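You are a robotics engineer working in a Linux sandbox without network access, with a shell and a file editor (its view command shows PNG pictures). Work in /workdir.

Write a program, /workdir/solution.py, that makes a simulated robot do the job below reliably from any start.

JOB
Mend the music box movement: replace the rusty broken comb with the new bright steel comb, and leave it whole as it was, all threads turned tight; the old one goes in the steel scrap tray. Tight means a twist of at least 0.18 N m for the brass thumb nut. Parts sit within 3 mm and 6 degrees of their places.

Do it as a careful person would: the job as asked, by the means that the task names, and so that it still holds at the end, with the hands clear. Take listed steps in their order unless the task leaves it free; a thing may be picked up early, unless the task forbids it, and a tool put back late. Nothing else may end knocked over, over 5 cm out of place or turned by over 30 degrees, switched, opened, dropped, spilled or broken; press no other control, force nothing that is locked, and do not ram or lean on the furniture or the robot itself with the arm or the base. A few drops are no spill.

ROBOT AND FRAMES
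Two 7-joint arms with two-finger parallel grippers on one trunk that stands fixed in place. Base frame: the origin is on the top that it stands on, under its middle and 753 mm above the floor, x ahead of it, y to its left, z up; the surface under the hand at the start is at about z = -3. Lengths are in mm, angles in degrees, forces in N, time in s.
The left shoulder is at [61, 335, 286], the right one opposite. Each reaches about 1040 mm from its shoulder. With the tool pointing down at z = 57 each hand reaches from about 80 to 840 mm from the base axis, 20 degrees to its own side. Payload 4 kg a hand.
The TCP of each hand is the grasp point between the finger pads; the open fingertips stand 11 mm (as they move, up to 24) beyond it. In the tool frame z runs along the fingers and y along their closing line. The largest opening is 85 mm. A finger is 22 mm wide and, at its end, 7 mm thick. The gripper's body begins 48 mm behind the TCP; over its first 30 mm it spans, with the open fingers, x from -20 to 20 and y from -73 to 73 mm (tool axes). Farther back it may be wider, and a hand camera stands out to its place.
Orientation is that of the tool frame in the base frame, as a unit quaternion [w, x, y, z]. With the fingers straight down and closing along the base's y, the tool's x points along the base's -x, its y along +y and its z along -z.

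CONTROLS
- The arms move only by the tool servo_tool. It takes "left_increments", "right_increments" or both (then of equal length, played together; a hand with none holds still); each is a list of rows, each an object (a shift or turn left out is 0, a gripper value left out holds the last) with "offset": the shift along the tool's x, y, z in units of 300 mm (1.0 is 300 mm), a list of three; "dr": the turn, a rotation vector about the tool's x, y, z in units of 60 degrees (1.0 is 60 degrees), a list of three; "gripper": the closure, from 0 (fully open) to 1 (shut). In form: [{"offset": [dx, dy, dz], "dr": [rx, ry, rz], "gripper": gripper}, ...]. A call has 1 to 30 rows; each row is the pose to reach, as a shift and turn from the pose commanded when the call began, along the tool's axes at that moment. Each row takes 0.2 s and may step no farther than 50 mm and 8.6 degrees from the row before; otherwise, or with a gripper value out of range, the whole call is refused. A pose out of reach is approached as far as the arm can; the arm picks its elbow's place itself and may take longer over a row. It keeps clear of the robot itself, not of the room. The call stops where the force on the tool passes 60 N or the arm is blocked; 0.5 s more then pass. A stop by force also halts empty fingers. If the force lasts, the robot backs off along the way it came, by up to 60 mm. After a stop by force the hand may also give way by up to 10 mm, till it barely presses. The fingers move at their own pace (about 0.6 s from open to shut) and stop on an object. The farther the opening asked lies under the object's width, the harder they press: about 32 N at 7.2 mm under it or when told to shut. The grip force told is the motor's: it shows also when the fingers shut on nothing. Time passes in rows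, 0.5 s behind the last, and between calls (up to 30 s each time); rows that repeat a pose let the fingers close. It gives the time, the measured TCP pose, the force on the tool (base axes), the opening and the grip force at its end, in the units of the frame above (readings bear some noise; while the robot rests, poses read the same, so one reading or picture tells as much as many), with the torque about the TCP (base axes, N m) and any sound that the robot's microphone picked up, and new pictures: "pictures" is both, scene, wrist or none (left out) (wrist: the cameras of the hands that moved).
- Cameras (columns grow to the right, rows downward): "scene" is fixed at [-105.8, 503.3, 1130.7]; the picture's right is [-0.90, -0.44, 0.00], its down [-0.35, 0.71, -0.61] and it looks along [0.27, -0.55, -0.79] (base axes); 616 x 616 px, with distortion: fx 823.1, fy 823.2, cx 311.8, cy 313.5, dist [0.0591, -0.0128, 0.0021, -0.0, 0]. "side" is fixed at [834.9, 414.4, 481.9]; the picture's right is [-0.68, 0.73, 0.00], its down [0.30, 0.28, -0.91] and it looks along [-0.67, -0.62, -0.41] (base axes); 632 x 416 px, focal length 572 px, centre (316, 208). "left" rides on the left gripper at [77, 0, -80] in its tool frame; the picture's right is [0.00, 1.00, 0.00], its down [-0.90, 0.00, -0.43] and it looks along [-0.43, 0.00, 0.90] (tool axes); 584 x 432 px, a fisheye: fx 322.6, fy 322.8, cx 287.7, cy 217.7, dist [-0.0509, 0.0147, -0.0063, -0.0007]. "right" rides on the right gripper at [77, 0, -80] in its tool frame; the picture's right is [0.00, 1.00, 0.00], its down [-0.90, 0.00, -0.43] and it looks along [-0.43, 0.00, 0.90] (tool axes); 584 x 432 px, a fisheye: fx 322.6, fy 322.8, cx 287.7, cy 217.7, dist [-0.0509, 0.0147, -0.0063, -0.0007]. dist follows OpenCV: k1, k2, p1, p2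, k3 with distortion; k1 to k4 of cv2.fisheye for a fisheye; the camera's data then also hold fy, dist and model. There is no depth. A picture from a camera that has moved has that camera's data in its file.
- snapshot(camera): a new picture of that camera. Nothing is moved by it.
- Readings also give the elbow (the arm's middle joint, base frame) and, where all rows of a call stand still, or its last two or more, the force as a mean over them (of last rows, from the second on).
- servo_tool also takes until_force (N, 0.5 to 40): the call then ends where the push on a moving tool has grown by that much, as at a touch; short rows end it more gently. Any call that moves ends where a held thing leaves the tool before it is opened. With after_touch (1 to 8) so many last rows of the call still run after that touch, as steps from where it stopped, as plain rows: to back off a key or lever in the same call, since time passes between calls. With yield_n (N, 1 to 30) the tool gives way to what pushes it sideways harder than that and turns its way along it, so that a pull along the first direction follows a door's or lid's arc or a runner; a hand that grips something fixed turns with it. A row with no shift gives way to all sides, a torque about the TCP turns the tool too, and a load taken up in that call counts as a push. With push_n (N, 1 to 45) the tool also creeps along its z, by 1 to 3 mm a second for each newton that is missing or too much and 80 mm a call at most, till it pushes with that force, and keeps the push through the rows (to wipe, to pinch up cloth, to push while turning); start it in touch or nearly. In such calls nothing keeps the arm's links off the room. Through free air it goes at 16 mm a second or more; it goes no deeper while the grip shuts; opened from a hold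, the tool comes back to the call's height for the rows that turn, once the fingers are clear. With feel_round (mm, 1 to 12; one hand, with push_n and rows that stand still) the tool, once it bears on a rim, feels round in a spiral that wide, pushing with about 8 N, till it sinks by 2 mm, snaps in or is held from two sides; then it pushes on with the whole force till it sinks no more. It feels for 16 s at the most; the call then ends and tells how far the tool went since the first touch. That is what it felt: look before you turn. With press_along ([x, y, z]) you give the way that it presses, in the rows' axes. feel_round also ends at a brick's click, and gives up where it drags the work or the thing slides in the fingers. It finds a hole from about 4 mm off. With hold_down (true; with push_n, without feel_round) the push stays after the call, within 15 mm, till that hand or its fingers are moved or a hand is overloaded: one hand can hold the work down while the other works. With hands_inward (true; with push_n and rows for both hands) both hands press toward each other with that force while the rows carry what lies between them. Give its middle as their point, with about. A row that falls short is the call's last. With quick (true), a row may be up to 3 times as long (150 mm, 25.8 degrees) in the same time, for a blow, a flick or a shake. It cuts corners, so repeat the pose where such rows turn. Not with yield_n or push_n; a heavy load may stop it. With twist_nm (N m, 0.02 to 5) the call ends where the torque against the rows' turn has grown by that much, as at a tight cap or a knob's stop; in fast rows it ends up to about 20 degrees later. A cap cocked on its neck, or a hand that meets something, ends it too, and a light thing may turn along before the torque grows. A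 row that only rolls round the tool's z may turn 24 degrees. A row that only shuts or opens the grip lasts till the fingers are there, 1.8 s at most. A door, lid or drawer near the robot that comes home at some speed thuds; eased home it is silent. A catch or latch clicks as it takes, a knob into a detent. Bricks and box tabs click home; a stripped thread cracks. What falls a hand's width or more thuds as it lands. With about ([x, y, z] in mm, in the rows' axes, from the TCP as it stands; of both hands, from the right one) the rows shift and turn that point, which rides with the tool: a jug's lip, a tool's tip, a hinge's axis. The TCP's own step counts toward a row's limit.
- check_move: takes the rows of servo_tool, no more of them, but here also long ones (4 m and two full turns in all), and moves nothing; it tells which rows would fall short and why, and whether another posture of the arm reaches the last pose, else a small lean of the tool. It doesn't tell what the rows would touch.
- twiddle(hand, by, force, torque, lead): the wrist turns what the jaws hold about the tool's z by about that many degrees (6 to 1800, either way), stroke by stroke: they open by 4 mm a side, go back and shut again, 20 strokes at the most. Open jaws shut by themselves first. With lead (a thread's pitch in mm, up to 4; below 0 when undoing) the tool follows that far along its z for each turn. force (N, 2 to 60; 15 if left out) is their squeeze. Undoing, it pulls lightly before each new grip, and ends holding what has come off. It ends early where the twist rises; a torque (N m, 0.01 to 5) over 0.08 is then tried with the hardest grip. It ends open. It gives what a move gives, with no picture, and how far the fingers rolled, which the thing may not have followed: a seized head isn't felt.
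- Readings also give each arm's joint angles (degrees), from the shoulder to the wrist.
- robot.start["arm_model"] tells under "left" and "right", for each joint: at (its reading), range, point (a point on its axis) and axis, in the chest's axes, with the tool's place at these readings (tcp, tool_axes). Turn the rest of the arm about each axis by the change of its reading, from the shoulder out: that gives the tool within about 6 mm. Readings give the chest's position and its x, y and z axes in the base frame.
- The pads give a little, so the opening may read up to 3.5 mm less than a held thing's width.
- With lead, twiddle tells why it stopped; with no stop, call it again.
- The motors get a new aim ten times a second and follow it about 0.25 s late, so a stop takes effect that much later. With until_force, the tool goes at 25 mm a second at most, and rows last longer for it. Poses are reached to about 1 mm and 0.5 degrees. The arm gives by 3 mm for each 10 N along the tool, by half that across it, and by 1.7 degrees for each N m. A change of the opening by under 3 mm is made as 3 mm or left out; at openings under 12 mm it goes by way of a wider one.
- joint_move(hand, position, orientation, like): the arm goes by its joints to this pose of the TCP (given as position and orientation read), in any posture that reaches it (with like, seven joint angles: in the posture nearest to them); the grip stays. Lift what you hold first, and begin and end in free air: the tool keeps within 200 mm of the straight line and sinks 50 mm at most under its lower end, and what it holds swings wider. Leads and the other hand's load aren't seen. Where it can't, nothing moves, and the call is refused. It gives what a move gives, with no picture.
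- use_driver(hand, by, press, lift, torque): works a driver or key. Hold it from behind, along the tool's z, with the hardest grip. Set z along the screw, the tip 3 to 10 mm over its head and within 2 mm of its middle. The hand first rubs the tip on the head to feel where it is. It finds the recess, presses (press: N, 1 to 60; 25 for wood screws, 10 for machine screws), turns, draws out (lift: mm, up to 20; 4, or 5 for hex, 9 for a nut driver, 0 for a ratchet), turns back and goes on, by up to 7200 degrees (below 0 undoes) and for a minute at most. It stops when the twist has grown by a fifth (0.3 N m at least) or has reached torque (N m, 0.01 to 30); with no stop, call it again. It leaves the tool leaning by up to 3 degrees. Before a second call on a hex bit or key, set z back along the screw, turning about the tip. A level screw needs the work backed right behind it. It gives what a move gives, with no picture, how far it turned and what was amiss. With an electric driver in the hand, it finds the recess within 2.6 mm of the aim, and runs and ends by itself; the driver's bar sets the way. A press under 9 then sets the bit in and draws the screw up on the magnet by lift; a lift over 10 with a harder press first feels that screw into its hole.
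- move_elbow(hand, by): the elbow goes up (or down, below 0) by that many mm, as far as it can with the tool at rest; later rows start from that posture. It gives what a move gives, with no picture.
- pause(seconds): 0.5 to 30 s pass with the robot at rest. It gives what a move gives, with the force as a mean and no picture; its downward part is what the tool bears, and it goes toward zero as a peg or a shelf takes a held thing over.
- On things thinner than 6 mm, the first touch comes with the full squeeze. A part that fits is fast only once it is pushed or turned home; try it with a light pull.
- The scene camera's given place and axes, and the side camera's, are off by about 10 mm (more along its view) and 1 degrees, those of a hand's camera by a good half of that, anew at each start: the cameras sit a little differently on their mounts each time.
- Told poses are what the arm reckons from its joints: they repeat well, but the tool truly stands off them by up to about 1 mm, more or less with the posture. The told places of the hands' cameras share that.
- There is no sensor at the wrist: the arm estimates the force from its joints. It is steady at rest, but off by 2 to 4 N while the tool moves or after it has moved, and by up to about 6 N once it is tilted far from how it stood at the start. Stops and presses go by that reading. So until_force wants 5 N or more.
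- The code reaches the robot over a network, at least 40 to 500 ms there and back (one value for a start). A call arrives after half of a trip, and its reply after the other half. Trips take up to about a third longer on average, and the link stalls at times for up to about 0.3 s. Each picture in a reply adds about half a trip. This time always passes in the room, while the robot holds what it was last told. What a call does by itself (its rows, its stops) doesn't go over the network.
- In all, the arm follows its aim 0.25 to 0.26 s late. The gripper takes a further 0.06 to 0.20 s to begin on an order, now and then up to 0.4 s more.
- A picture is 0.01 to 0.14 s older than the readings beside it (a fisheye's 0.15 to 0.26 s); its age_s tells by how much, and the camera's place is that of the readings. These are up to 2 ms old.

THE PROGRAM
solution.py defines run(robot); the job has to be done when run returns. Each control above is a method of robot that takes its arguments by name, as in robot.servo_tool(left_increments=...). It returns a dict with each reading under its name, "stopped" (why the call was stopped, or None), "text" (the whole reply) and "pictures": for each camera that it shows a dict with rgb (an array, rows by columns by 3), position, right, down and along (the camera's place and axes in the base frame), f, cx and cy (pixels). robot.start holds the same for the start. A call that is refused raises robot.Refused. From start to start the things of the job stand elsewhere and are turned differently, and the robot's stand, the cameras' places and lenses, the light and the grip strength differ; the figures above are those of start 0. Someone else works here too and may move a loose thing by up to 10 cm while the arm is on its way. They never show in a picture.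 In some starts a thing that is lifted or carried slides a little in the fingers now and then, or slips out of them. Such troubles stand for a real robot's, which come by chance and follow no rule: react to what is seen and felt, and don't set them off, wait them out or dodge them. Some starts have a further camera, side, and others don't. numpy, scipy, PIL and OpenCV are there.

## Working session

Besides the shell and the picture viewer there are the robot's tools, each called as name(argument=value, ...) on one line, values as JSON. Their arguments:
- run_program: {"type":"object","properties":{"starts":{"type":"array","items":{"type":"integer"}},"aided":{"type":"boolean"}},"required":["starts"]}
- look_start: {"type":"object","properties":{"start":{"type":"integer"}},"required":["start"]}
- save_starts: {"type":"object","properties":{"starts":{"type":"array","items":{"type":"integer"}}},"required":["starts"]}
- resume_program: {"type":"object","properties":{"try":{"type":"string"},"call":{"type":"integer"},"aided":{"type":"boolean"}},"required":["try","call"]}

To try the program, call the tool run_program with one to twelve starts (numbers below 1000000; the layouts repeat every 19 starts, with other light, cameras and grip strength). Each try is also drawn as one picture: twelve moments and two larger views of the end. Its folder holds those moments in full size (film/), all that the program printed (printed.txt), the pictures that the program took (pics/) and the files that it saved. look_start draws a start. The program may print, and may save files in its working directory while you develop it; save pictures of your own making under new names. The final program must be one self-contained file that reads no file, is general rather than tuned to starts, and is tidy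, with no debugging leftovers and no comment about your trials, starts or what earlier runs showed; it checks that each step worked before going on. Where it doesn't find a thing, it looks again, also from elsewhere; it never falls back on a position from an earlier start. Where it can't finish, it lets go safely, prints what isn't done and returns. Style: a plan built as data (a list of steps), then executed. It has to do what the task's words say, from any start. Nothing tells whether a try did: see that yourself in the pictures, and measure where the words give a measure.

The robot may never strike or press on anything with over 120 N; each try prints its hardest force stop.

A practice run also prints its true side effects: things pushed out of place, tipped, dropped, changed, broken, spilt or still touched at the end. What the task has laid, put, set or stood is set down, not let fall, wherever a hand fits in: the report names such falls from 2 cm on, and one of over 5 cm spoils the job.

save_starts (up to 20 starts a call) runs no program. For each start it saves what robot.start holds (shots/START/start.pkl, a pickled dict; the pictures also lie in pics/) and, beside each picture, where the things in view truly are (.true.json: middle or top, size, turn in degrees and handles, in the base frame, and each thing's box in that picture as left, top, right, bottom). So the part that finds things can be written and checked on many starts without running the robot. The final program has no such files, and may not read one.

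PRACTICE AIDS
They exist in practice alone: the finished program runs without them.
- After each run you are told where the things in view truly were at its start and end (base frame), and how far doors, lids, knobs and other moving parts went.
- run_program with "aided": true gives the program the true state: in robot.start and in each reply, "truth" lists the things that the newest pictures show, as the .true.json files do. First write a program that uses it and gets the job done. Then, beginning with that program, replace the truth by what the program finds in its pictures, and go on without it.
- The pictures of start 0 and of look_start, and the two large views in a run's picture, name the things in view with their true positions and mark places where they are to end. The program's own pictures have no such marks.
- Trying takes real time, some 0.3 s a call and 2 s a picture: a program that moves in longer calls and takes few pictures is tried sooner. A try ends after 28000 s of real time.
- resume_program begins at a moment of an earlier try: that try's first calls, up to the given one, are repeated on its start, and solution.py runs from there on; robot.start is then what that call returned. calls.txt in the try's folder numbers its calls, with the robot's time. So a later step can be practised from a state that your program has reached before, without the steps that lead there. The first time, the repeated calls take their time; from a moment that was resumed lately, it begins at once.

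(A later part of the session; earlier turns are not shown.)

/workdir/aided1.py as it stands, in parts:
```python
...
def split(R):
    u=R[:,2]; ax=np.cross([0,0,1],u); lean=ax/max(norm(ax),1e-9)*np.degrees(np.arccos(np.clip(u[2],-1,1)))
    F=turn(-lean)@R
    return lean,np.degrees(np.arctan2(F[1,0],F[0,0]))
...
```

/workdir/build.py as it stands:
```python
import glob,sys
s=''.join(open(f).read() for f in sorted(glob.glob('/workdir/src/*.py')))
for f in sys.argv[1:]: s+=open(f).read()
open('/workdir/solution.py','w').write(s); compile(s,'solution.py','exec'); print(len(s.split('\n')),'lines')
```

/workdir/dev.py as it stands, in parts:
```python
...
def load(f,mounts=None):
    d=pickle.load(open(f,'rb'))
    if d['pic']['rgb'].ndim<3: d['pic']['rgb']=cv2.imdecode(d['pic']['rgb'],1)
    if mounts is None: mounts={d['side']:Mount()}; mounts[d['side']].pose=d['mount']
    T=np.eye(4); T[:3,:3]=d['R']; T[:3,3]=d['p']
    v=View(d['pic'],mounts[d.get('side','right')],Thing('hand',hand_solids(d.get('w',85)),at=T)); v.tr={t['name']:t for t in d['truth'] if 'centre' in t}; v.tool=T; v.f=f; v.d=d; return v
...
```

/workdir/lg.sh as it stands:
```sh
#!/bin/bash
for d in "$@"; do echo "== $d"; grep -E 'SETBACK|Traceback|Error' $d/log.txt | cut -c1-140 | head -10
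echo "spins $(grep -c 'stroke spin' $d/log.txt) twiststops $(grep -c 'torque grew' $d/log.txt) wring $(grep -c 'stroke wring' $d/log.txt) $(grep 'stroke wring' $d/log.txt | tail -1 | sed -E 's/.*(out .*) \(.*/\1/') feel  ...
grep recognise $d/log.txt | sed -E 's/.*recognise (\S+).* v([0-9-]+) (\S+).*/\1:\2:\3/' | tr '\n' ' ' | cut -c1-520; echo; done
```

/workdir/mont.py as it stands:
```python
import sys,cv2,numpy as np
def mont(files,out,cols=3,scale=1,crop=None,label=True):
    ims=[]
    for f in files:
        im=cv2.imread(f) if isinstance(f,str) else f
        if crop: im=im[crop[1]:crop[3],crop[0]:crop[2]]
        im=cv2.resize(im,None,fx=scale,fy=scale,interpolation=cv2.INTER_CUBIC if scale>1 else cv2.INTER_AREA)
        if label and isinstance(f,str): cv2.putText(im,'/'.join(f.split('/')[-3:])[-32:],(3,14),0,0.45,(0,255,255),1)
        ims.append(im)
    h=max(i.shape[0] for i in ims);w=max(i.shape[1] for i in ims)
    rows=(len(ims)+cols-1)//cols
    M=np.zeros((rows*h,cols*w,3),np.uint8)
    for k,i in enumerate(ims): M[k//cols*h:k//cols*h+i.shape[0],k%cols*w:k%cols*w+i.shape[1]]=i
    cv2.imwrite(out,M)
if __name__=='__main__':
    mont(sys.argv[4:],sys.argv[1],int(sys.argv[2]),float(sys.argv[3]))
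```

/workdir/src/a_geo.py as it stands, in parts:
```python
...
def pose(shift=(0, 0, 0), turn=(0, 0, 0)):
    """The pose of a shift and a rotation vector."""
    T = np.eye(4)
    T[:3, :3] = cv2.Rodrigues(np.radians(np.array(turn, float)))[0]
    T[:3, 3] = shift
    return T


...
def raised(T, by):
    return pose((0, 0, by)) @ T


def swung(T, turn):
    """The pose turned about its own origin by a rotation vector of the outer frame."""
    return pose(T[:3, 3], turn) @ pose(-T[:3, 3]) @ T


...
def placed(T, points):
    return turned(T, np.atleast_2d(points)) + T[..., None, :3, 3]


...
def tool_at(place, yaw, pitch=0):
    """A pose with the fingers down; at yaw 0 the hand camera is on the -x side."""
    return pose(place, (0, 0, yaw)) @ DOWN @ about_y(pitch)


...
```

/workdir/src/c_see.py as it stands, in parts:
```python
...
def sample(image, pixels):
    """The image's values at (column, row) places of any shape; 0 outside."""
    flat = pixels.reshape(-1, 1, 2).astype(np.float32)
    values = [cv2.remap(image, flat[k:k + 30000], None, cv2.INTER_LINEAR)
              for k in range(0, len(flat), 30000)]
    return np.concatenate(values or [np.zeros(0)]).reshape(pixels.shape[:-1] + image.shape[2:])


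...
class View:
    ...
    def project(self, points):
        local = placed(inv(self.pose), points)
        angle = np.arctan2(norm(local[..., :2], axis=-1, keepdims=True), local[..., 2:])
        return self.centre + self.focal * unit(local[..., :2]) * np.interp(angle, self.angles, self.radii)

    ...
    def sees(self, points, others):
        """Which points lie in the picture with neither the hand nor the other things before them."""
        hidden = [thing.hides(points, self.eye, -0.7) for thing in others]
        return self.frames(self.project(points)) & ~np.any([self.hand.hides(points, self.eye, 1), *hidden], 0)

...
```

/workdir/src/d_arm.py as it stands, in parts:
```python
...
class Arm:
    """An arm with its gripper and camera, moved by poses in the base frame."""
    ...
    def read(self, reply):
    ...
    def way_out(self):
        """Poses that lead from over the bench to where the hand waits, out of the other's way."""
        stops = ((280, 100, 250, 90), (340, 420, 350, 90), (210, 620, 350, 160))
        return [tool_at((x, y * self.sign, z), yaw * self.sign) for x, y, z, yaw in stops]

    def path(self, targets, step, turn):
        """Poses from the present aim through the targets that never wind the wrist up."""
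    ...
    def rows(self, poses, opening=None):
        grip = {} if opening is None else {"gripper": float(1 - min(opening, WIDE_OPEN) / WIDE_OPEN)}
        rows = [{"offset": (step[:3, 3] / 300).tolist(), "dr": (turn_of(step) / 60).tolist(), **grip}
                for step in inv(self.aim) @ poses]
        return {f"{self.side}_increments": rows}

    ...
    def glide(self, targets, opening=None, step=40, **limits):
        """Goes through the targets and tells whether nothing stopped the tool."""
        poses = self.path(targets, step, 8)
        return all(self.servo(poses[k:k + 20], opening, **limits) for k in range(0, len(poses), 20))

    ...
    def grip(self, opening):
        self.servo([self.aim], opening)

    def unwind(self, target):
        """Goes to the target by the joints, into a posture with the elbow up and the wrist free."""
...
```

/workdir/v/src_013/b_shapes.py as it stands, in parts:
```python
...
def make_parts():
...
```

run_program(starts=[110,113,105,107,97,104,106,109], aided=true)

```text
start 110: the program ran to its end; ended at 1040 s after 536 calls; force stops 0; side effects: none; picture: runs/017_start110/film.png
truly, at the start (base frame, mm): music box movement middle [250.0, -21.0, 45.0], turned -94.0 degrees; bright steel comb middle [161.0, 218.0, 10.0], turned -72.0 degrees; black clamp bar middle [220.0, -19.0, 63.0], turned -94.0 degrees; brass thumb nut middle [220.0, -19.0, 75.0], turned -94.0 degrees; rusty broken comb middle [234.0, -20.0, 53.0], turned -94.0 degrees; steel scrap tray top [217.0, -209.0, 12.0], turned -94.0 degrees; music box movement leaflet middle [465.0, -107.0, 132.0], turned -94.0 degrees; green model mill middle [666.0, 227.0, 74.0], turned 86.0 degrees; red model lodge middle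 [659.0, 114.0, 72.0], turned 86.0 degrees; yellow model bakery middle [637.0, -209.0, 69.0], turned 86.0 degrees; blue model chapel middle [630.0, -322.0, 81.0], turned 86.0 degrees; steel scrap tray middle [217.0, -209.0, 17.0], turned -94.0 degrees; black light hub middle [648.0, -48.0, 34.0], turned 86.0 degrees; red project board middle [250.0, -21.0, 4.0], turned -94.0 degrees; white plug middle [759.0, 150.0, 15.0], turned 86.0 degrees; white plug middle [744.0, -84.0, 15.0], turned 86.0 degrees
truly, at the end (base frame, mm): music box movement middle [250.0, -24.0, 45.0], turned -94.0 degrees; bright steel comb middle [89.0, 218.0, 5.0], turned -111.0 degrees; black clamp bar middle [296.0, 196.0, 17.0], turned -4.0 degrees; brass thumb nut middle [232.0, 141.0, 15.0], turned -120.0 degrees; rusty broken comb middle [217.0, -211.0, 17.0], turned 177.0 degrees; steel scrap tray top [217.0, -209.0, 12.0], turned -94.0 degrees
Setback: the bar slipped out of the fingers
Setback: the new comb is not where it was
Setback: the new comb is not to be seen
Setback: the new comb is not to be seen
Setback: the new comb is not to be seen
Setback: the hand finds no way to take the new comb
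Setback: nothing bears the new comb
Setback: nothing bears the new comb
Not done: fit the new comb; fit the clamp bar; put the thumb nut on; run the thumb nut down; tighten the thumb nut; leave the movement in its place; see that the thumb nut is down; see that the old comb is still in the tray

start 113: the program ran to its end; ended at 1067 s after 620 calls; force stops 0; side effects: none; picture: runs/017_start113/film.png
truly, at the start (base frame, mm): music box movement middle [214.0, -5.0, 42.0], turned -103.0 degrees; bright steel comb middle [154.0, 180.0, 10.0], turned -42.0 degrees; black clamp bar middle [185.0, 2.0, 60.0], turned -103.0 degrees; brass thumb nut middle [185.0, 2.0, 72.0], turned -103.0 degrees; rusty broken comb middle [198.0, -1.0, 50.0], turned -103.0 degrees; steel scrap tray top [152.0, -185.0, 9.0], turned -103.0 degrees; music box movement leaflet middle [424.0, -39.0, 129.0], turned -103.0 degrees; yellow model bakery middle [567.0, -251.0, 66.0], turned 77.0 degrees; blue model chapel middle [542.0, -361.0, 78.0], turned 77.0 degrees; green model mill middle [664.0, 175.0, 71.0], turned 77.0 degrees; black light hub middle [603.0, -93.0, 31.0], turned 77.0 degrees; red model lodge middle [639.0, 65.0, 69.0], turned 77.0 degrees; steel scrap tray middle [152.0, -185.0, 14.0], turned -103.0 degrees; white plug middle [692.0, -144.0, 12.0], turned 77.0 degrees
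truly, at the end (base frame, mm): music box movement middle [215.0, -4.0, 42.0], turned -103.0 degrees; bright steel comb middle [109.0, 216.0, 2.0], turned -43.0 degrees; black clamp bar middle [243.0, 233.0, 9.0], turned -163.0 degrees; brass thumb nut middle [262.0, 145.0, 12.0], turned -120.0 degrees; rusty broken comb middle [152.0, -187.0, 14.0], turned 167.0 degrees; steel scrap tray top [152.0, -185.0, 9.0], turned -103.0 degrees
Setback: the right arm did not get through
Setback: the new comb is not where it was
Setback: the new comb is not to be seen
Setback: the new comb is not to be seen
Setback: the new comb is not to be seen
Setback: the new comb is not to be seen
Setback: the new comb is not to be seen
Setback: the new comb is not to be seen
Not done: fit the new comb; fit the clamp bar; put the thumb nut on; run the thumb nut down; tighten the thumb nut; leave the movement in its place; see that the thumb nut is down; see that the old comb is still in the tray

start 105: the program ran to its end; ended at 709 s after 409 calls; force stops 0; side effects: none; picture: runs/017_start105/film.png
truly, at the start (base frame, mm): music box movement middle [293.0, 25.0, 43.0], turned -87.0 degrees; bright steel comb middle [192.0, 244.0, 11.0], turned 106.0 degrees; black clamp bar middle [263.0, 24.0, 61.0], turned -87.0 degrees; brass thumb nut middle [263.0, 24.0, 73.0], turned -87.0 degrees; rusty broken comb middle [276.0, 24.0, 51.0], turned -87.0 degrees; steel scrap tray top [283.0, -166.0, 10.0], turned -87.0 degrees; music box movement leaflet middle [509.0, 36.0, 130.0], turned -87.0 degrees; green model mill middle [681.0, 302.0, 72.0], turned 92.0 degrees; red model lodge middle [686.0, 189.0, 70.0], turned 92.0 degrees; steel scrap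 tray middle [283.0, -166.0, 15.0], turned -87.0 degrees; yellow model bakery middle [698.0, -135.0, 67.0], turned 92.0 degrees; red project board middle [293.0, 25.0, 2.0], turned -87.0 degrees; blue model chapel middle [703.0, -248.0, 79.0], turned 92.0 degrees; black light hub middle [692.0, 27.0, 32.0], turned 92.0 degrees; white plug middle [782.0, 235.0, 13.0], turned 92.0 degrees
truly, at the end (base frame, mm): music box movement middle [290.0, 23.0, 43.0], turned -87.0 degrees; bright steel comb middle [274.0, 23.0, 51.0], turned -86.0 degrees; black clamp bar middle [260.0, 21.0, 61.0], turned -87.0 degrees; brass thumb nut middle [260.0, 21.0, 73.0], turned -103.0 degrees; rusty broken comb middle [283.0, -167.0, 15.0], turned -177.0 degrees; steel scrap tray top [283.0, -165.0, 10.0], turned -87.0 degrees
The comb is replaced and the nut is tight.
Setback: the left arm did not get through

start 107: the program ran to its end; ended at 750 s after 411 calls; force stops 0; side effects: none; picture: runs/017_start107/film.png
truly, at the start (base frame, mm): music box movement middle [258.0, 15.0, 45.0], turned -75.0 degrees; bright steel comb middle [148.0, 209.0, 13.0], turned -18.0 degrees; black clamp bar middle [229.0, 8.0, 63.0], turned -75.0 degrees; brass thumb nut middle [229.0, 8.0, 75.0], turned -75.0 degrees; rusty broken comb middle [242.0, 11.0, 53.0], turned -75.0 degrees; steel scrap tray top [287.0, -173.0, 12.0], turned -75.0 degrees; music box movement leaflet middle [463.0, 96.0, 132.0], turned -75.0 degrees; steel scrap tray middle [287.0, -173.0, 17.0], turned -75.0 degrees; yellow model bakery middle [678.0, -16.0, 69.0], turned 105.0 degrees; blue model chapel middle [706.0, -125.0, 81.0], turned 105.0 degrees; green model mill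 middle [568.0, 407.0, 74.0], turned 105.0 degrees; red project board middle [258.0, 15.0, 4.0], turned -75.0 degrees; black light hub middle [637.0, 141.0, 34.0], turned 105.0 degrees; white plug middle [725.0, 195.0, 15.0], turned 105.0 degrees; brown project board middle [739.0, 168.0, 19.0], turned 105.0 degrees
truly, at the end (base frame, mm): music box movement middle [258.0, 13.0, 45.0], turned -73.0 degrees; bright steel comb middle [243.0, 8.0, 53.0], turned -73.0 degrees; black clamp bar middle [229.0, 4.0, 63.0], turned -73.0 degrees; brass thumb nut middle [229.0, 4.0, 75.0], turned -105.0 degrees; rusty broken comb middle [288.0, -174.0, 17.0], turned 15.0 degrees; steel scrap tray top [287.0, -173.0, 12.0], turned -75.0 degrees
The comb is replaced and the nut is tight.

start 97: the program ran to its end; ended at 879 s after 399 calls; force stops 0; side effects: none; picture: runs/017_start97/film.png
truly, at the start (base frame, mm): music box movement middle [284.0, -36.0, 37.0], turned -93.0 degrees; bright steel comb middle [255.0, 127.0, 5.0], turned -154.0 degrees; black clamp bar middle [254.0, -34.0, 55.0], turned -93.0 degrees; brass thumb nut middle [254.0, -34.0, 67.0], turned -93.0 degrees; rusty broken comb middle [267.0, -35.0, 45.0], turned -93.0 degrees; steel scrap tray top [253.0, -224.0, 4.0], turned -93.0 degrees; blue model chapel middle [667.0, -332.0, 73.0], turned 87.0 degrees; music box movement leaflet middle [502.0, -32.0, 124.0], turned -92.0 degrees; yellow model bakery middle [673.0, -220.0, 61.0], turned 87.0 degrees; red model lodge middle [691.0, 104.0, 64.0], turned 87.0 degrees; green model mill middle [697.0, 217.0, 66.0], turned 87.0 degrees; white plug middle [762.0, -383.0, 7.0], turned 87.0 degrees; red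 project board middle [284.0, -36.0, -4.0], turned -93.0 degrees; white plug middle [769.0, -267.0, 7.0], turned 87.0 degrees; white plug middle [772.0, -209.0, 7.0], turned 87.0 degrees; black light hub middle [682.0, -58.0, 26.0], turned 87.0 degrees
truly, at the end (base frame, mm): music box movement middle [284.0, -35.0, 37.0], turned -93.0 degrees; bright steel comb middle [268.0, -35.0, 45.0], turned -93.0 degrees; black clamp bar middle [254.0, -34.0, 55.0], turned -94.0 degrees; brass thumb nut middle [254.0, -34.0, 67.0], turned -113.0 degrees; rusty broken comb middle [252.0, -225.0, 9.0], turned 177.0 degrees; steel scrap tray top [253.0, -224.0, 4.0], turned -93.0 degrees
Setback: the right arm did not get through
The comb is replaced and the nut is tight.

start 104: the program ran to its end; ended at 726 s after 406 calls; force stops 0; side effects: none; picture: runs/017_start104/film.png
truly, at the start (base frame, mm): music box movement middle [299.0, 17.0, 40.0], turned -86.0 degrees; bright steel comb middle [281.0, 180.0, 8.0], turned 165.0 degrees; black clamp bar middle [269.0, 15.0, 58.0], turned -86.0 degrees; brass thumb nut middle [269.0, 15.0, 70.0], turned -86.0 degrees; rusty broken comb middle [283.0, 16.0, 48.0], turned -86.0 degrees; steel scrap tray top [292.0, -174.0, 7.0], turned -86.0 degrees; music box movement leaflet middle [520.0, -3.0, 127.0], turned -88.0 degrees; blue model chapel middle [715.0, -230.0, 76.0], turned 94.0 degrees; yellow model bakery middle [708.0, -117.0, 64.0], turned 94.0 degrees; steel scrap tray middle [292.0, -174.0, 12.0], turned -86.0 degrees; red model lodge middle [686.0, 206.0, 67.0], turned 94.0 degrees; green model mill middle [678.0, 319.0, 69.0], turned 94.0 degrees; red project board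 middle [299.0, 17.0, -1.0], turned -86.0 degrees; white plug middle [809.0, -153.0, 10.0], turned 94.0 degrees; black light hub middle [697.0, 44.0, 29.0], turned 94.0 degrees
truly, at the end (base frame, mm): music box movement middle [291.0, 17.0, 40.0], turned -89.0 degrees; bright steel comb middle [275.0, 17.0, 48.0], turned -87.0 degrees; black clamp bar middle [262.0, 16.0, 58.0], turned -89.0 degrees; brass thumb nut middle [261.0, 16.0, 70.0], turned -84.0 degrees; rusty broken comb middle [292.0, -174.0, 12.0], turned -176.0 degrees; steel scrap tray top [292.0, -173.0, 7.0], turned -86.0 degrees
The comb is replaced and the nut is tight.

start 106: the program ran to its end; ended at 673 s after 406 calls; force stops 0; side effects: none; picture: runs/017_start106/film.png
truly, at the start (base frame, mm): music box movement middle [232.0, -17.0, 39.0], turned -103.0 degrees; bright steel comb middle [271.0, 154.0, 7.0], turned -121.0 degrees; black clamp bar middle [203.0, -11.0, 57.0], turned -103.0 degrees; brass thumb nut middle [203.0, -11.0, 69.0], turned -103.0 degrees; rusty broken comb middle [216.0, -14.0, 47.0], turned -103.0 degrees; steel scrap tray top [170.0, -198.0, 6.0], turned -103.0 degrees; music box movement leaflet middle [453.0, -57.0, 126.0], turned -103.0 degrees; yellow model bakery middle [585.0, -264.0, 63.0], turned 77.0 degrees; blue model chapel middle [560.0, -374.0, 75.0], turned 77.0 degrees; green model mill middle [682.0, 162.0, 68.0], turned 77.0 degrees; red model lodge middle [657.0, 52.0, 66.0], turned 77.0 degrees; black light hub middle [621.0, -106.0, 28.0], turned 77.0 degrees; steel scrap tray middle [170.0, -198.0, 11.0], turned -103.0 degrees; red project board middle [232.0, -17.0, -2.0], turned -103.0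 degrees
truly, at the end (base frame, mm): music box movement middle [225.0, -18.0, 39.0], turned -105.0 degrees; bright steel comb middle [209.0, -13.0, 47.0], turned -106.0 degrees; black clamp bar middle [196.0, -10.0, 57.0], turned -105.0 degrees; brass thumb nut middle [196.0, -10.0, 69.0], turned 176.0 degrees; rusty broken comb middle [158.0, -205.0, 11.0], turned 166.0 degrees; steel scrap tray top [167.0, -189.0, 6.0], turned -102.0 degrees
The comb is replaced and the nut is tight.

start 109: the program ran to its end; ended at 703 s after 411 calls; force stops 0; side effects: none; picture: runs/017_start109/film.png
truly, at the start (base frame, mm): music box movement middle [291.0, 25.0, 40.0], turned -90.0 degrees; bright steel comb middle [194.0, 222.0, 8.0], turned 113.0 degrees; black clamp bar middle [261.0, 24.0, 58.0], turned -90.0 degrees; brass thumb nut middle [261.0, 25.0, 70.0], turned -90.0 degrees; rusty broken comb middle [275.0, 25.0, 48.0], turned -90.0 degrees; steel scrap tray top [273.0, -165.0, 7.0], turned -90.0 degrees; green model mill middle [688.0, 303.0, 70.0], turned 90.0 degrees; red model lodge middle [689.0, 190.0, 67.0], turned 90.0 degrees; steel scrap tray middle [273.0, -165.0, 12.0], turned -90.0 degrees; music box movement leaflet middle [510.0, 57.0, 128.0], turned -91.0 degrees; white plug middle [786.0, 349.0, 10.0], turned 90.0 degrees; yellow model bakery middle [691.0, -134.0, 65.0], turned 90.0 degrees; blue model chapel middle [692.0, -247.0, 77.0], turned 90.0 degrees; red project board middle [291.0, 25.0, -1.0], turned -90.0 degrees; white lead middle [888.0, 292.0, 6.0]; black light hub middle [690.0, 28.0, 29.0], turned 90.0 degrees
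truly, at the end (base frame, mm): music box movement middle [292.0, 24.0, 40.0], turned -90.0 degrees; bright steel comb middle [275.0, 24.0, 48.0], turned -90.0 degrees; black clamp bar middle [262.0, 23.0, 58.0], turned -89.0 degrees; brass thumb nut middle [262.0, 24.0, 70.0], turned -61.0 degrees; rusty broken comb middle [272.0, -166.0, 12.0], turned -180.0 degrees; steel scrap tray top [273.0, -165.0, 7.0], turned -90.0 degrees
The comb is replaced and the nut is tight.
```

```bash
cd /workdir && ./lg.sh runs/017_* | cut -c1-330
```

```text
== runs/017_start104
spins 26 twiststops 0 wring 3 out 1 drag 0.2 up -129 nut -84.0 mv -89.0 feel 1 reach 0 end  725.7 
new:1-4:0.83 new:5-6:0.82 nut:26-27:0.83 bar:32-33:0.85 old:43-44:0.74 new:45-46:0.83 new:52-53:0.81 bar:54-55:0.84 bar:60-61:0.73 nut:62-63:0.84 nut:68-69:0.72 nut:89-90:0.60 nut:89-91:0.62 old:92-93:0.63 old:92-94:0.63 

== runs/017_start105
spins 28 twiststops 3 wring 2 out 1 drag 0.1 up -59 nut -103.0 mv -87.0 feel 1 reach 0 end  709.3 
new:1-4:0.00 new:5-6:0.72 new:7-8:0.81 nut:30-31:0.86 bar:36-37:0.86 old:47-48:0.73 new:49-50:0.80 new:56-57:0.78 bar:58-59:0.85 bar:64-65:0.66 nut:66-67:0.86 nut:72-73:0.74 nut:92-93:0.62 nut:92-94:0.63 old:95-96:0.66 

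== runs/017_start106
spins 26 twiststops 0 wring 3 out 1 drag -0.4 up -108 nut 176.0 mv -105.0 feel 2 reach 0 end  672.7 
new:1-4:0.80 new:5-6:0.80 nut:26-27:0.84 bar:32-33:0.86 old:43-44:0.76 new:45-46:0.77 new:52-53:0.76 bar:54-55:0.84 bar:60-61:0.73 nut:62-63:0.84 nut:69-70:0.69 nut:90-91:0.63 nut:90-92:0.65 old:93-94:0.73 

== runs/017_start107
spins 26 twiststops 0 wring 3 out 1 drag -0.0 up -108 nut -105.0 mv -73.0 feel 2 reach 0 end  750.3 
new:1-4:0.74 new:5-6:0.86 nut:26-27:0.87 bar:32-33:0.86 old:43-44:0.79 new:45-46:0.87 new:52-53:0.78 bar:54-55:0.08 bar:54-56:0.50 bar:54-57:0.58 bar:58-59:0.80 bar:65-66:0.74 nut:67-68:0.87 nut:73-74:0.71 nut:94-95:0.62 nut:94-96:0.64 old:97-98:0.80 

== runs/017_start109
spins 26 twiststops 0 wring 3 out 1 drag 0.4 up -107 nut -61.0 mv -90.0 feel 0 reach 0 end  703.0 
new:1-4:0.00 new:5-6:0.80 new:7-8:0.82 nut:28-29:0.85 bar:34-35:0.85 old:45-46:0.67 new:47-48:0.82 new:53-54:0.78 bar:55-56:0.86 bar:61-62:0.73 nut:63-64:0.89 nut:65-66:0.85 nut:71-72:0.71 nut:92-93:0.61 nut:92-94:0.63 old:95-96:0.73 

== runs/017_start110
 283.6 SETBACK in draw_off the bar slipped out of the fingers
 435.4 SETBACK in keep_in_sight the new comb is not where it was
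 593.3 SETBACK in locate the new comb is not to be seen
 758.3 SETBACK in locate the new comb is not to be seen
 921.1 SETBACK in locate the new comb is not to be seen
 979.8 SETBACK in choose the hand finds no way to take the new comb
1011.8 SETBACK in set_down nothing bears the new comb
1022.1 SETBACK in set_down nothing bears the new comb
spins 15 twiststops 2 wring 0  feel 0 reach 0 end 1040.3 
new:1-4:0.00 new:5-6:0.82 new:7-8:0.80 nut:30-31:0.84 bar:34-35:0.77 bar:40-41:0.85 old:51-52:0.68 new:53-54:0.81 new:56-57:0.83 new:58-59:0.00 new:58-60:0.82 new:61-62:0.00 new:61-63:0.00 new:61-64:0.86 new:65-66:0.00 new:65-67:0.00 new:65-68:0.00 new:65-69:0.00 new:65-70:0.00 new:71-72:0.00 new:71-73:0.00 new:71-74:0.00 new:71

== runs/017_start113
 249.9 SETBACK in shift the right arm did not get through
 342.3 SETBACK in keep_in_sight the new comb is not where it was
 454.7 SETBACK in locate the new comb is not to be seen
 576.7 SETBACK in locate the new comb is not to be seen
 695.4 SETBACK in locate the new comb is not to be seen
 816.5 SETBACK in locate the new comb is not to be seen
 934.6 SETBACK in locate the new comb is not to be seen
1056.4 SETBACK in locate the new comb is not to be seen
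spins 13 twiststops 0 wring 0  feel 0 reach 0 end 1066.7 
new:1-4:0.72 new:5-6:0.82 nut:26-27:0.86 bar:32-33:0.86 old:43-44:0.74 new:45-46:0.82 new:48-49:0.86 new:50-51:0.00 new:50-52:0.00 new:50-53:0.74 new:54-55:0.00 new:54-56:0.78 new:57-58:0.00 new:57-59:0.81 new:60-61:0.00 new:60-62:0.78 new:63-64:0.00 new:63-65:0.00 new:63-66:0.00 new:63-67:0.00 new:63-68:0.00 new:69-70:0.00 new:

== runs/017_start97
 352.1 SETBACK in shift the right arm did not get through
spins 26 twiststops 0 wring 3 out 1 drag 0.1 up -109 nut -113.0 mv -93.0 feel 0 reach 0 end  878.2 
new:1-4:0.86 new:5-6:0.76 nut:26-27:0.86 bar:32-33:0.88 old:43-44:0.70 new:45-46:0.78 new:51-52:0.80 bar:53-54:0.88 bar:59-60:0.76 nut:61-62:0.86 nut:67-68:0.74 nut:88-89:0.66 old:90-91:0.69 
```

```bash
cd /workdir; awk '$1>335 && $1<400' runs/017_start113/log.txt | grep -v '\. look' | sed -E 's/ F \[.*\] Tz \S+//' | cut -c1-170 | head -34
```

```text
 336.8    . r #189 [147.2 170.1 129.6] y-50 t0 w 85.2 g0 J [ 60  42 -34  88  26  58  29] 
 339.9    . r #191 [146.5 170.7 129. ] y-110 t0 w 85.2 g0 J [ 69  38 -18  88  14  55 -22] 
 339.9 recognise new comb v45-46 0.82 new comb at[154.5 180.7   9.6] y48 t14 ERR[ 0.5 -0.3 -0.4] y-0 (t14) (0s)
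 339.9    . check every row is in reach
 339.9 choose new comb hold [ 0.  -0.  24.1] p0.0 w52 goal [ 0.  0. 40.] t0 (0s)
 342.3    . r #194 [135.6 175.5  55.3] y-132 t14 w 64.5 g0 J [ 87  47  -4  88  21  52 -56] 
 342.3 SETBACK in keep_in_sight the new comb is not where it was
 343.5    . r #196 [135.4 175.2  55.2] y-132 t14 w 70.4 g0 J [ 87  47  -4  88  21  52 -56] 
 344.9    . r #197 [131.9 175.6 129.7] y-132 t14 w 70.4 g0 J [ 86  40  -6  84  19  62 -53] 
 347.3    . r #198 [ 279.6 -100.2  249.6] y-90 t0 w 70.4 g0 J [ 15   7 -34 112   4  62  39] 
 349.8    . r #199 [213.7  -4.1 224.5] y-103 t0 w 70.4 g0 J [ 43  15 -27 108   8  60   4] like 
 352.2    . r #200 [147.2 170.5 128.8] y-50 t0 w 85.2 g0 J [ 60  42 -34  88  27  58  29] 
 354.6    . r #202 [147.2 170.3 129.8] y-110 t0 w 85.2 g0 J [ 69  38 -19  88  14  56 -21] 
 354.6 recognise new comb v48-49 0.86 new comb at[110.2 216.8   2.3] y46 t0 ERR[1.2 0.8 0.3] y-1 (t0) (0s)
 357.5    . r #204 [199.3 141.1  73.7] y-56 t0 w 85.2 g0 J [ 55  44 -30  95  28  48  27] 
 359.8    . r #206 [199.2 141.2  74.8] y-116 t0 w 85.2 g0 J [ 64  41 -14  95  13  46 -21] 
 359.8 recognise new comb v50-51 0.00 False (0s)
 362.0    . r #208 [199.3 142.1  74.3] y-166 t0 w 85.2 g0 J [ 73  40  -1  96   1  44 -60] 
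 362.0 recognise new comb v50-52 0.00 False (0s)
 364.0    . r #210 [199.4 141.1  74.2] y149 t0 w 85.2 g0 J [ 81  40  12  96 -11  45 -96] 
 364.0 recognise new comb v50-53 0.74 new comb at[110.2 217.7   2.3] y47 t0 ERR[1.2 1.7 0.3] y-0 (t0) (0s)
 366.3    . r #212 [198.9 141.1 129.5] y149 t0 w 85.2 g0 J [ 82  35  13  93  -9  53 -97] 
 370.9    . r #213 [235.7 246.5 130.5] y-57 t0 w 85.2 g0 J [ 61  51 -26  65  22  68  37] 
 372.0    . r #214 [235.7 245.7  65.1] y-57 t0 w 85.2 g0 J [ 61  55 -25  69  23  60  35] 
 374.3    . r #216 [235.  245.9  64.6] y-117 t0 w 85.2 g0 J [ 68  53 -10  69  10  58 -16] 
 374.3 recognise new comb v54-55 0.00 False (0s)
 376.4    . r #218 [235.9 245.9  64.9] y-167 t0 w 85.2 g0 J [ 74  53   2  69  -2  58 -58] 
 376.4 recognise new comb v54-56 0.78 new comb at[107.3 216.8   1.2] y46 t0 ERR[-1.7  0.8 -0.8] y-1 (t0) (0s)
 378.4    . r #220 [235.7 245.9 131. ] y-166 t0 w 85.2 g0 J [ 74  48   2  66  -1  66 -58] 
 381.8    . r #221 [286.  119.8 108.6] y-66 t0 w 85.2 g0 J [ 48  41 -24  91  20  53  34] 
 384.1    . r #223 [286.1 120.  109.1] y-126 t0 w 85.2 g0 J [ 58  39  -8  91   7  51 -15] 
 384.1 recognise new comb v57-58 0.00 False (0s)
 386.2    . r #225 [286.6 119.8 109.2] y-176 t0 w 85.2 g0 J [ 66  38   5  91  -4  51 -56] 
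 386.2 recognise new comb v57-59 0.81 new comb at[107.7 219.7  -0.9] y46 t0 ERR[-1.3  3.7 -2.9] y-1 (t0) (0s)
```

```bash
cd /workdir && awk '$1>921' runs/017_start110/log.txt | grep -v '\. look' | sed -E 's/ Tz \S+//' | grep -vE ' 0.00 False|w 8[45]\.' | cut -c1-240 | head -30; for s in 113 97 105; do grep -B1 'did not get' runs/017_start$s/log.txt | cut -c1-280; done
```

```text
 921.1 SETBACK in locate the new comb is not to be seen
 948.5 recognise new comb v157-159 0.79 new comb at[ 89.3 219.5   5.2] y-21 t0 ERR[0.3 1.5 0.2] y-0 (t0) (0s)
 963.7 recognise new comb v160-163 0.88 new comb at[ 90.  219.7   5.3] y-21 t0 ERR[1.  1.7 0.3] y-0 (t0) (0s)
 979.8 recognise new comb v164-167 0.59 new comb at[310.7 104.5   9.7] y66 t166 ERR[ 221.7 -113.5    4.7] y87 (t0) (1s)
 979.8 SETBACK in choose the hand finds no way to take the new comb
 992.4 recognise new comb v168-169 0.64 new comb at[310.1 104.4  10. ] y90 t168 ERR[ 221.1 -113.6    5. ] y111 (t0) (0s)
 992.4    . check every row is in reach
 992.4 choose new comb hold [-2.8 -0.  15.8] p150.0 w52 goal [ 60.2 215.3  38. ] t90 (0s)
 997.3    . r #518 [312.3 133.1  60.5] y-94 t18 F [0.1 1.4 1.4] w 64.0 g0 J [ 59  57 -13  66  16  76  12] 
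 999.1    . r #520 [312.6 130.5  49.7] y-94 t18 F [1.5 1.8 1.1] w 64.0 g0 J [ 59  57 -12  67  17  75  12] 
 999.1 settle miss [ 0.1  0.2 -0.2]
1001.7    . r #522 [312.  125.3  32.8] y-95 t18 F [-0.2  1.4  0.1] w 64.0 g0 J [ 59  58 -12  68  17  72  11] until_force 
1003.4    . r #523 [311.9 125.3  33. ] y-94 t18 F [-0.4  1.6  0.1] w 49.9 g33 J [ 59  58 -12  68  17  72  11] 
1007.2    . r #524 [295.7 178.7  69.5] y-94 t60 F [ 0.5  3.1 -0.6] w 49.5 g34 J [ 22  62 -36 128  21 -46  36] 
1011.8    . r #525 [295.7 178.4  41.3] y-94 t60 F [2.1 3.7 1.1] w 49.5 g33 J [ 22  66 -34 127  23 -49  38] until_force 
1011.8 SETBACK in set_down nothing bears the new comb
1013.9    . r #526 [293.9 165.5 132.8] y-94 t60 F [ 1.8  2.5 -0.6] w 49.5 g33 J [ 18  51 -41 131  20 -39  31] 
1013.9    . check every row is in reach
1013.9 choose new comb hold [-2.8  0.  15.8] p150.0 w52 goal [ 60.2 215.3  38. ] t90 (0s)
1017.4    . r #528 [295.9 179.   69.1] y-94 t60 F [3.  2.4 0.8] w 49.5 g33 J [ 22  62 -36 128  22 -46  36] 
1022.1    . r #529 [295.3 178.4  41. ] y-94 t60 F [ 2.   3.3 -1.2] w 49.5 g34 J [ 23  66 -34 127  23 -49  37] until_force 
1022.1 SETBACK in set_down nothing bears the new comb
1022.1 carry_out ==== withdraw () #529
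1022.1    . check every row is in reach
1022.1 choose new comb hold [-2.8  0.  15.8] p150.0 w52 goal [ 60.2 215.3  38. ] t90 (0s)
1024.2    . r #531 [295.9 178.8  66.9] y-94 t60 F [ 2.9  2.6 -0.2] w 49.5 g33 J [ 22  62 -35 128  22 -46  36] 
1029.0    . r #532 [295.8 179.2  33. ] y-94 t60 F [3.6 3.1 1.1] w 49.5 g33 J [ 23  67 -33 127  23 -50  38] until_force 
1029.0 release new comb at[297.2 196.9   9.2] y86 t90 ERR[208.2 -21.1   4.2] y107 (t0) h14.6
1030.3    . r #533 [295.7 179.1  32.8] y-94 t60 F [3.4 2.9 0.8] w 64.9 g0 J [ 23  67 -33 127  23 -50  38] 
1032.3    . r #534 [294.4 164.7 132.7] y-94 t60 F [1.2 3.3 1.7] w 64.9 g0 J [ 18  51 -40 131  21 -39  30] 
 249.9    . r #144 [ 203.5 -619.9  352.1] y-161 t0 F [ 1.   0.1 -0.8] Tz 0.05 w 85.2 g0 J [ 50 -39  68  98  36  97  36] 
 249.9 SETBACK in shift the right arm did not get through
 352.1    . r #148 [ 216.8 -619.7  350.3] y-159 t0 F [-0.8  0.3  1.5] Tz 0.04 w 85.3 g0 J [ 53 -37  70  98  35  96  37] 
 352.1 SETBACK in shift the right arm did not get through
```

```bash
cd /workdir && grep -E '^ *(43[0-9]|44[0-3])\.' runs/017_start110/log.txt | grep '#' | cut -c1-70 | head; cat > x1.py <<'E'

def run(robot):
    np.set_printoptions(precision=0, suppress=True, linewidth=200)
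    out = open('x.txt', 'w')
    C = np.array((60, 332, 0.))
    def probe(arm, b, tilt, yaw):
        d = np.array((np.cos(np.radians(b)), np.sin(np.radians(b)), 0))
        def at(r, z): return swung(tool_at(C + r * d + (0, 0, z), yaw), np.cross((0, 0, 1), d) * tilt)
        for T in ([at(230, 130)], [at(230, 55)], [at(95, 55)]):
            poses = arm.path(T, 10 if T[0][2, 3] < 100 else 30, 8)[:30]
            r = robot.servo_tool(**arm.rows(poses)); arm.read(r); arm.aim = arm.pose
            why = [l for l in r['text'].split('\n') if 'out of reach' in l or 'stopped' in l]
            if why: break
        print(arm.side, b, tilt, yaw, 'r %.0f z %.0f' % (norm((arm.pose[:3, 3] - C)[:2]), arm.pose[2, 3]), np.array(r[arm.side + '_joint angles']), why and why[0].split('(')[1][:70], file=out, flush=True)
        arm.glide([at(230, 60), at(230, 130)])
    arm = Arm(robot, "right"); arm.grip(64)
    arm.glide([raised(arm.aim, 60)])
    for tilt in (0, 15, 30, 45):
        for yaw in (-75, -165, 150):
            probe(arm, -75, tilt, yaw)
    arm.glide([raised(arm.aim, 80), *arm.way_out()[:2]])
    arm = Arm(robot, "left"); arm.grip(64); arm.glide(arm.way_out()[1::-1]); arm.unwind(tool_at((230, 60, 220), 90))
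    for tilt in (30, 45, 60):
        for yaw in (105, 15, 190):
            probe(arm, -65, tilt, yaw)
E
python build.py x1.py
```

```text
 435.4    . r #218 [146.3 222.   57.8] y-165 t9 F [0.5 0.8 1.2] Tz -0.
 437.1    . r #220 [146.3 222.1  57.9] y-165 t9 F [0.4 0.4 1.3] Tz 0.0
 438.9    . r #221 [145.6 224.1 134.7] y-165 t9 F [0.  0.1 1.4] Tz -0.
 441.9    . r #222 [146.8 213.8 133.3] y-109 t0 F [0.7 0.  0.9] Tz -0.
1418 lines
```

resume_program(try="017_start110", call=222, aided=true)

```text
start 110: the program ran to its end; ended at 705 s after 91 calls; force stops 0; side effects: none; picture: runs/018_start110/film.png
truly, at the start (base frame, mm): music box movement middle [250.0, -21.0, 45.0], turned -94.0 degrees; bright steel comb middle [161.0, 218.0, 10.0], turned -72.0 degrees; black clamp bar middle [220.0, -19.0, 63.0], turned -94.0 degrees; brass thumb nut middle [220.0, -19.0, 75.0], turned -94.0 degrees; rusty broken comb middle [234.0, -20.0, 53.0], turned -94.0 degrees; steel scrap tray top [217.0, -209.0, 12.0], turned -94.0 degrees; music box movement leaflet middle [465.0, -107.0, 132.0], turned -94.0 degrees; green model mill middle [666.0, 227.0, 74.0], turned 86.0 degrees; red model lodge middle [659.0, 114.0, 72.0], turned 86.0 degrees; yellow model bakery middle [637.0, -209.0, 69.0], turned 86.0 degrees; blue model chapel middle [630.0, -322.0, 81.0], turned 86.0 degrees; steel scrap tray middle [217.0, -209.0, 17.0], turned -94.0 degrees; black light hub middle [648.0, -48.0, 34.0], turned 86.0 degrees; red project board middle [250.0, -21.0, 4.0], turned -94.0 degrees; white plug middle [759.0, 150.0, 15.0], turned 86.0 degrees; white plug middle [744.0, -84.0, 15.0], turned 86.0 degrees
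truly, at the end (base frame, mm): music box movement middle [269.0, -35.0, 45.0], turned -95.0 degrees; bright steel comb middle [89.0, 218.0, 5.0], turned -111.0 degrees; black clamp bar middle [310.0, 116.0, 12.0], turned -3.0 degrees; brass thumb nut middle [232.0, 141.0, 15.0], turned -120.0 degrees; rusty broken comb middle [217.0, -211.0, 17.0], turned 177.0 degrees; steel scrap tray top [217.0, -210.0, 12.0], turned -94.0 degrees; red project board middle [250.0, -21.0, 4.0], turned -94.0 degrees; steel scrap tray middle [217.0, -210.0, 17.0], turned -94.0 degrees; music box movement leaflet middle [465.0, -107.0, 132.0], turned -94.0 degrees; blue model chapel middle [630.0, -322.0, 81.0], turned 86.0 degrees
```

```bash
cd /workdir && cat runs/018_start110/x.txt | sed 's/\. / /g; s/  */ /g' | cut -c1-130
```

```text
right -75 0 -75 r 152 z 55 [ 50 75 -81 89 74 82 -32.] row 9: the arm would meet the robot's body; short by 8.0 mm and 0.0 de
right -75 0 -165 r 124 z 56 [ 56 66 -66 83 61 71 -114.] row 12: the arm would meet the robot's body; short by 10.0 mm and 0.0 
right -75 0 150 r 103 z 56 [ 61 63 -56 78 54 67 -153.] row 14: the arm would meet the other arm; short by 7.0 mm and 0.0 degr
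right -75 15 -75 r 122 z 55 [ 45 73 -80 99 84 66 -39.] row 12: the arm would meet the robot's body; short by 7.0 mm and 0.0 d
right -75 15 -165 r 108 z 55 [ 48 65 -68 97 75 55 -125.] row 13: the arm would meet the robot's body; short by 4.0 mm and 0.0 d
right -75 15 150 r 95 z 55 [ 61 51 -40 94 46 35 -152.] []
right -75 30 -75 r 96 z 54 [ 46 59 -58 109 97 32 -57.] []
right -75 30 -165 r 99 z 54 [ 45 60 -60 110 97 33 -146.] row 14: the arm would meet the robot's body; short by 4.0 mm and 0.0 d
right -75 30 150 r 95 z 55 [ 68 44 -19 110 43 0 -152.] []
right -75 45 -75 r 95 z 55 [ 82 46 7 122 40 -37 -17.] []
right -75 45 -165 r 95 z 55 [ 71 46 -8 122 31 -31 -92.] []
right -75 45 150 r 94 z 55 [ 66 47 -16 122 23 -29 -127.] []
left -65 30 105 r 96 z 55 [ 47 36 -23 143 19 35 -14.] []
left -65 30 15 r 100 z 55 [ 30 45 -48 142 38 44 51.] row 14: the arm would meet the robot's body; short by 5.0 mm and 0.0 d
left -65 30 190 r 100 z 55 [ 62 34 -3 143 3 34 -78.] row 14: the arm would meet the robot's body; short by 5.0 mm and 0.0 d
left -65 45 105 r 95 z 54 [ 47 48 -24 132 17 51 -13.] []
left -65 45 15 r 95 z 55 [ 30 60 -51 131 35 62 51.] []
left -65 45 190 r 96 z 55 [ 64 44 -1 132 2 49 -76.] []
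left -65 60 105 r 97 z 60 [ 47 64 -24 117 15 72 -12.] []
left -65 60 15 r 95 z 55 [ 29 74 -52 121 33 78 49.] []
left -65 60 190 r 95 z 56 [ 65 56 1 122 -0 63 -74.] []
```

```bash
cd /workdir && cat > t11.py <<'E'
from dev import *
import re,sys,collections
R=collections.defaultdict(list)
for d in sorted(glob.glob('runs/016_*')+glob.glob('runs/017_*')+glob.glob('runs/013_*')):
    for name,a,b,sc,e in re.findall(r'recognise (nut|bar|old comb|new comb) v(\d+)-(\d+) (\S+) .*ERR\[(.*?)\]',open(d+'/log.txt').read()):
        if float(sc)<0.68 or int(a)==1 or np.abs(np.array(e.split(),float)).max()>3 or name in('nut','old comb'): continue
        try: nxt=pickle.load(open(f'{d}/v{int(b)+1:03d}.pkl','rb'))
        except: continue
        p={q.name:q for q in make_parts()}[name]; p.pose=nxt['poses'][name]
        ring = np.array([(x, y, 0) for x in (-4.5, 4.5) for y in (-4.5, 4.5)]); c=[]
        for n in range(int(a),int(b)+1):
            v=load(f'{d}/v{n:03d}.pkl')
            holes = p.holes[v.holes(p, p.pose)[1], 0]; pl = placed(p.pose, (holes[:, None] + ring).reshape(-1, 3)); pl=pl[v.sees(pl,[])]
            if len(pl): g=sample(v.rgb,v.project(pl)); c+=[(x[1],x[1]/np.median(v.rgb[...,1])) for x in g]
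        if c: R[name].append(np.median(c,0))
for k,v in R.items(): print(k,len(v)); print(np.percentile(v,[0,5,50,95,100],axis=0).T)
E
python t11.py; sed -n '/==== scrap/,/==== put_on/p' runs/017_start106/log.txt | grep -v '\. look\|settle' | sed -E 's/ Tz \S+//; s/ J \[[^]]*\]//' | sed -n '/choose old/,$p' | cut -c1-170 | sed -n '9,22p'
```

```text
new comb 81
[[128.01 142.78 172.7  240.63 254.3 ]
 [  1.     1.01   1.29   2.03   2.41]]
bar 45
[[52.77 56.14 68.45 85.97 94.64]
 [ 0.41  0.42  0.47  0.65  0.72]]
 287.2    . l #167 [201.8 -10.4  63.6] y166 t0 F [0.9 1.9 2.1] w 64.3 g0 until_force 
 288.7    . l #168 [201.7 -10.4  63.8] y166 t0 F [1.  1.8 2.1] w 52.0 g36 
 290.1    . l #169 [201.8 -11.1  73.7] y166 t0 F [0.4 1.1 0. ] w 52.0 g36 
 293.0    . l #171 [201.6 -10.2 106.7] y166 t0 F [ 0.5 -0.4 -0.7] w 52.0 g35 
 298.1    . l #173 [ 169.1 -173.6   52. ] y82 t1 F [ 1.5  1.5 -0.6] w 52.0 g36 
 298.9    . l #174 [ 167.6 -184.1   44.1] y77 t0 F [-0.3 -0.2 -1.3] w 52.0 g36 
 298.9 track tray at[ 170.3 -198.5   10.8] y-13 t0 ERR[ 0.3 -0.5 -0.2] y-0 (t0) L0.93 (1s)
 303.6    . l #176 [ 167.3 -184.    28. ] y77 t0 F [1.  1.  0.3] w 52.0 g35 until_force 
 303.6 release old comb at[ 164.1 -197.2   11.8] y-103 t0 ERR[1.1 1.8 0.8] y-0 (t0) h4.4
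 304.7    . l #177 [ 167.3 -184.    27.9] y77 t0 F [ 0.7  0.9 -0.3] w 64.0 g0 
 306.6    . l #178 [ 167.2 -183.3  126.9] y77 t0 F [1.5 1.1 0.4] w 64.0 g0 
 308.3    . l #179 [ 167.3 -183.1  126.9] y112 t0 F [ 0.8 -0.3  2. ] w 85.2 g0 
 310.6    . l #181 [ 167.  -184.   126.4] y52 t0 F [0.3 0.1 2.1] w 85.2 g0 
 310.6 recognise old comb v43-44 0.76 old comb at[ 159.6 -196.8   10.1] y-103 t0 ERR[-0.4  0.2 -0.9] y-1 (t0) (0s)
```

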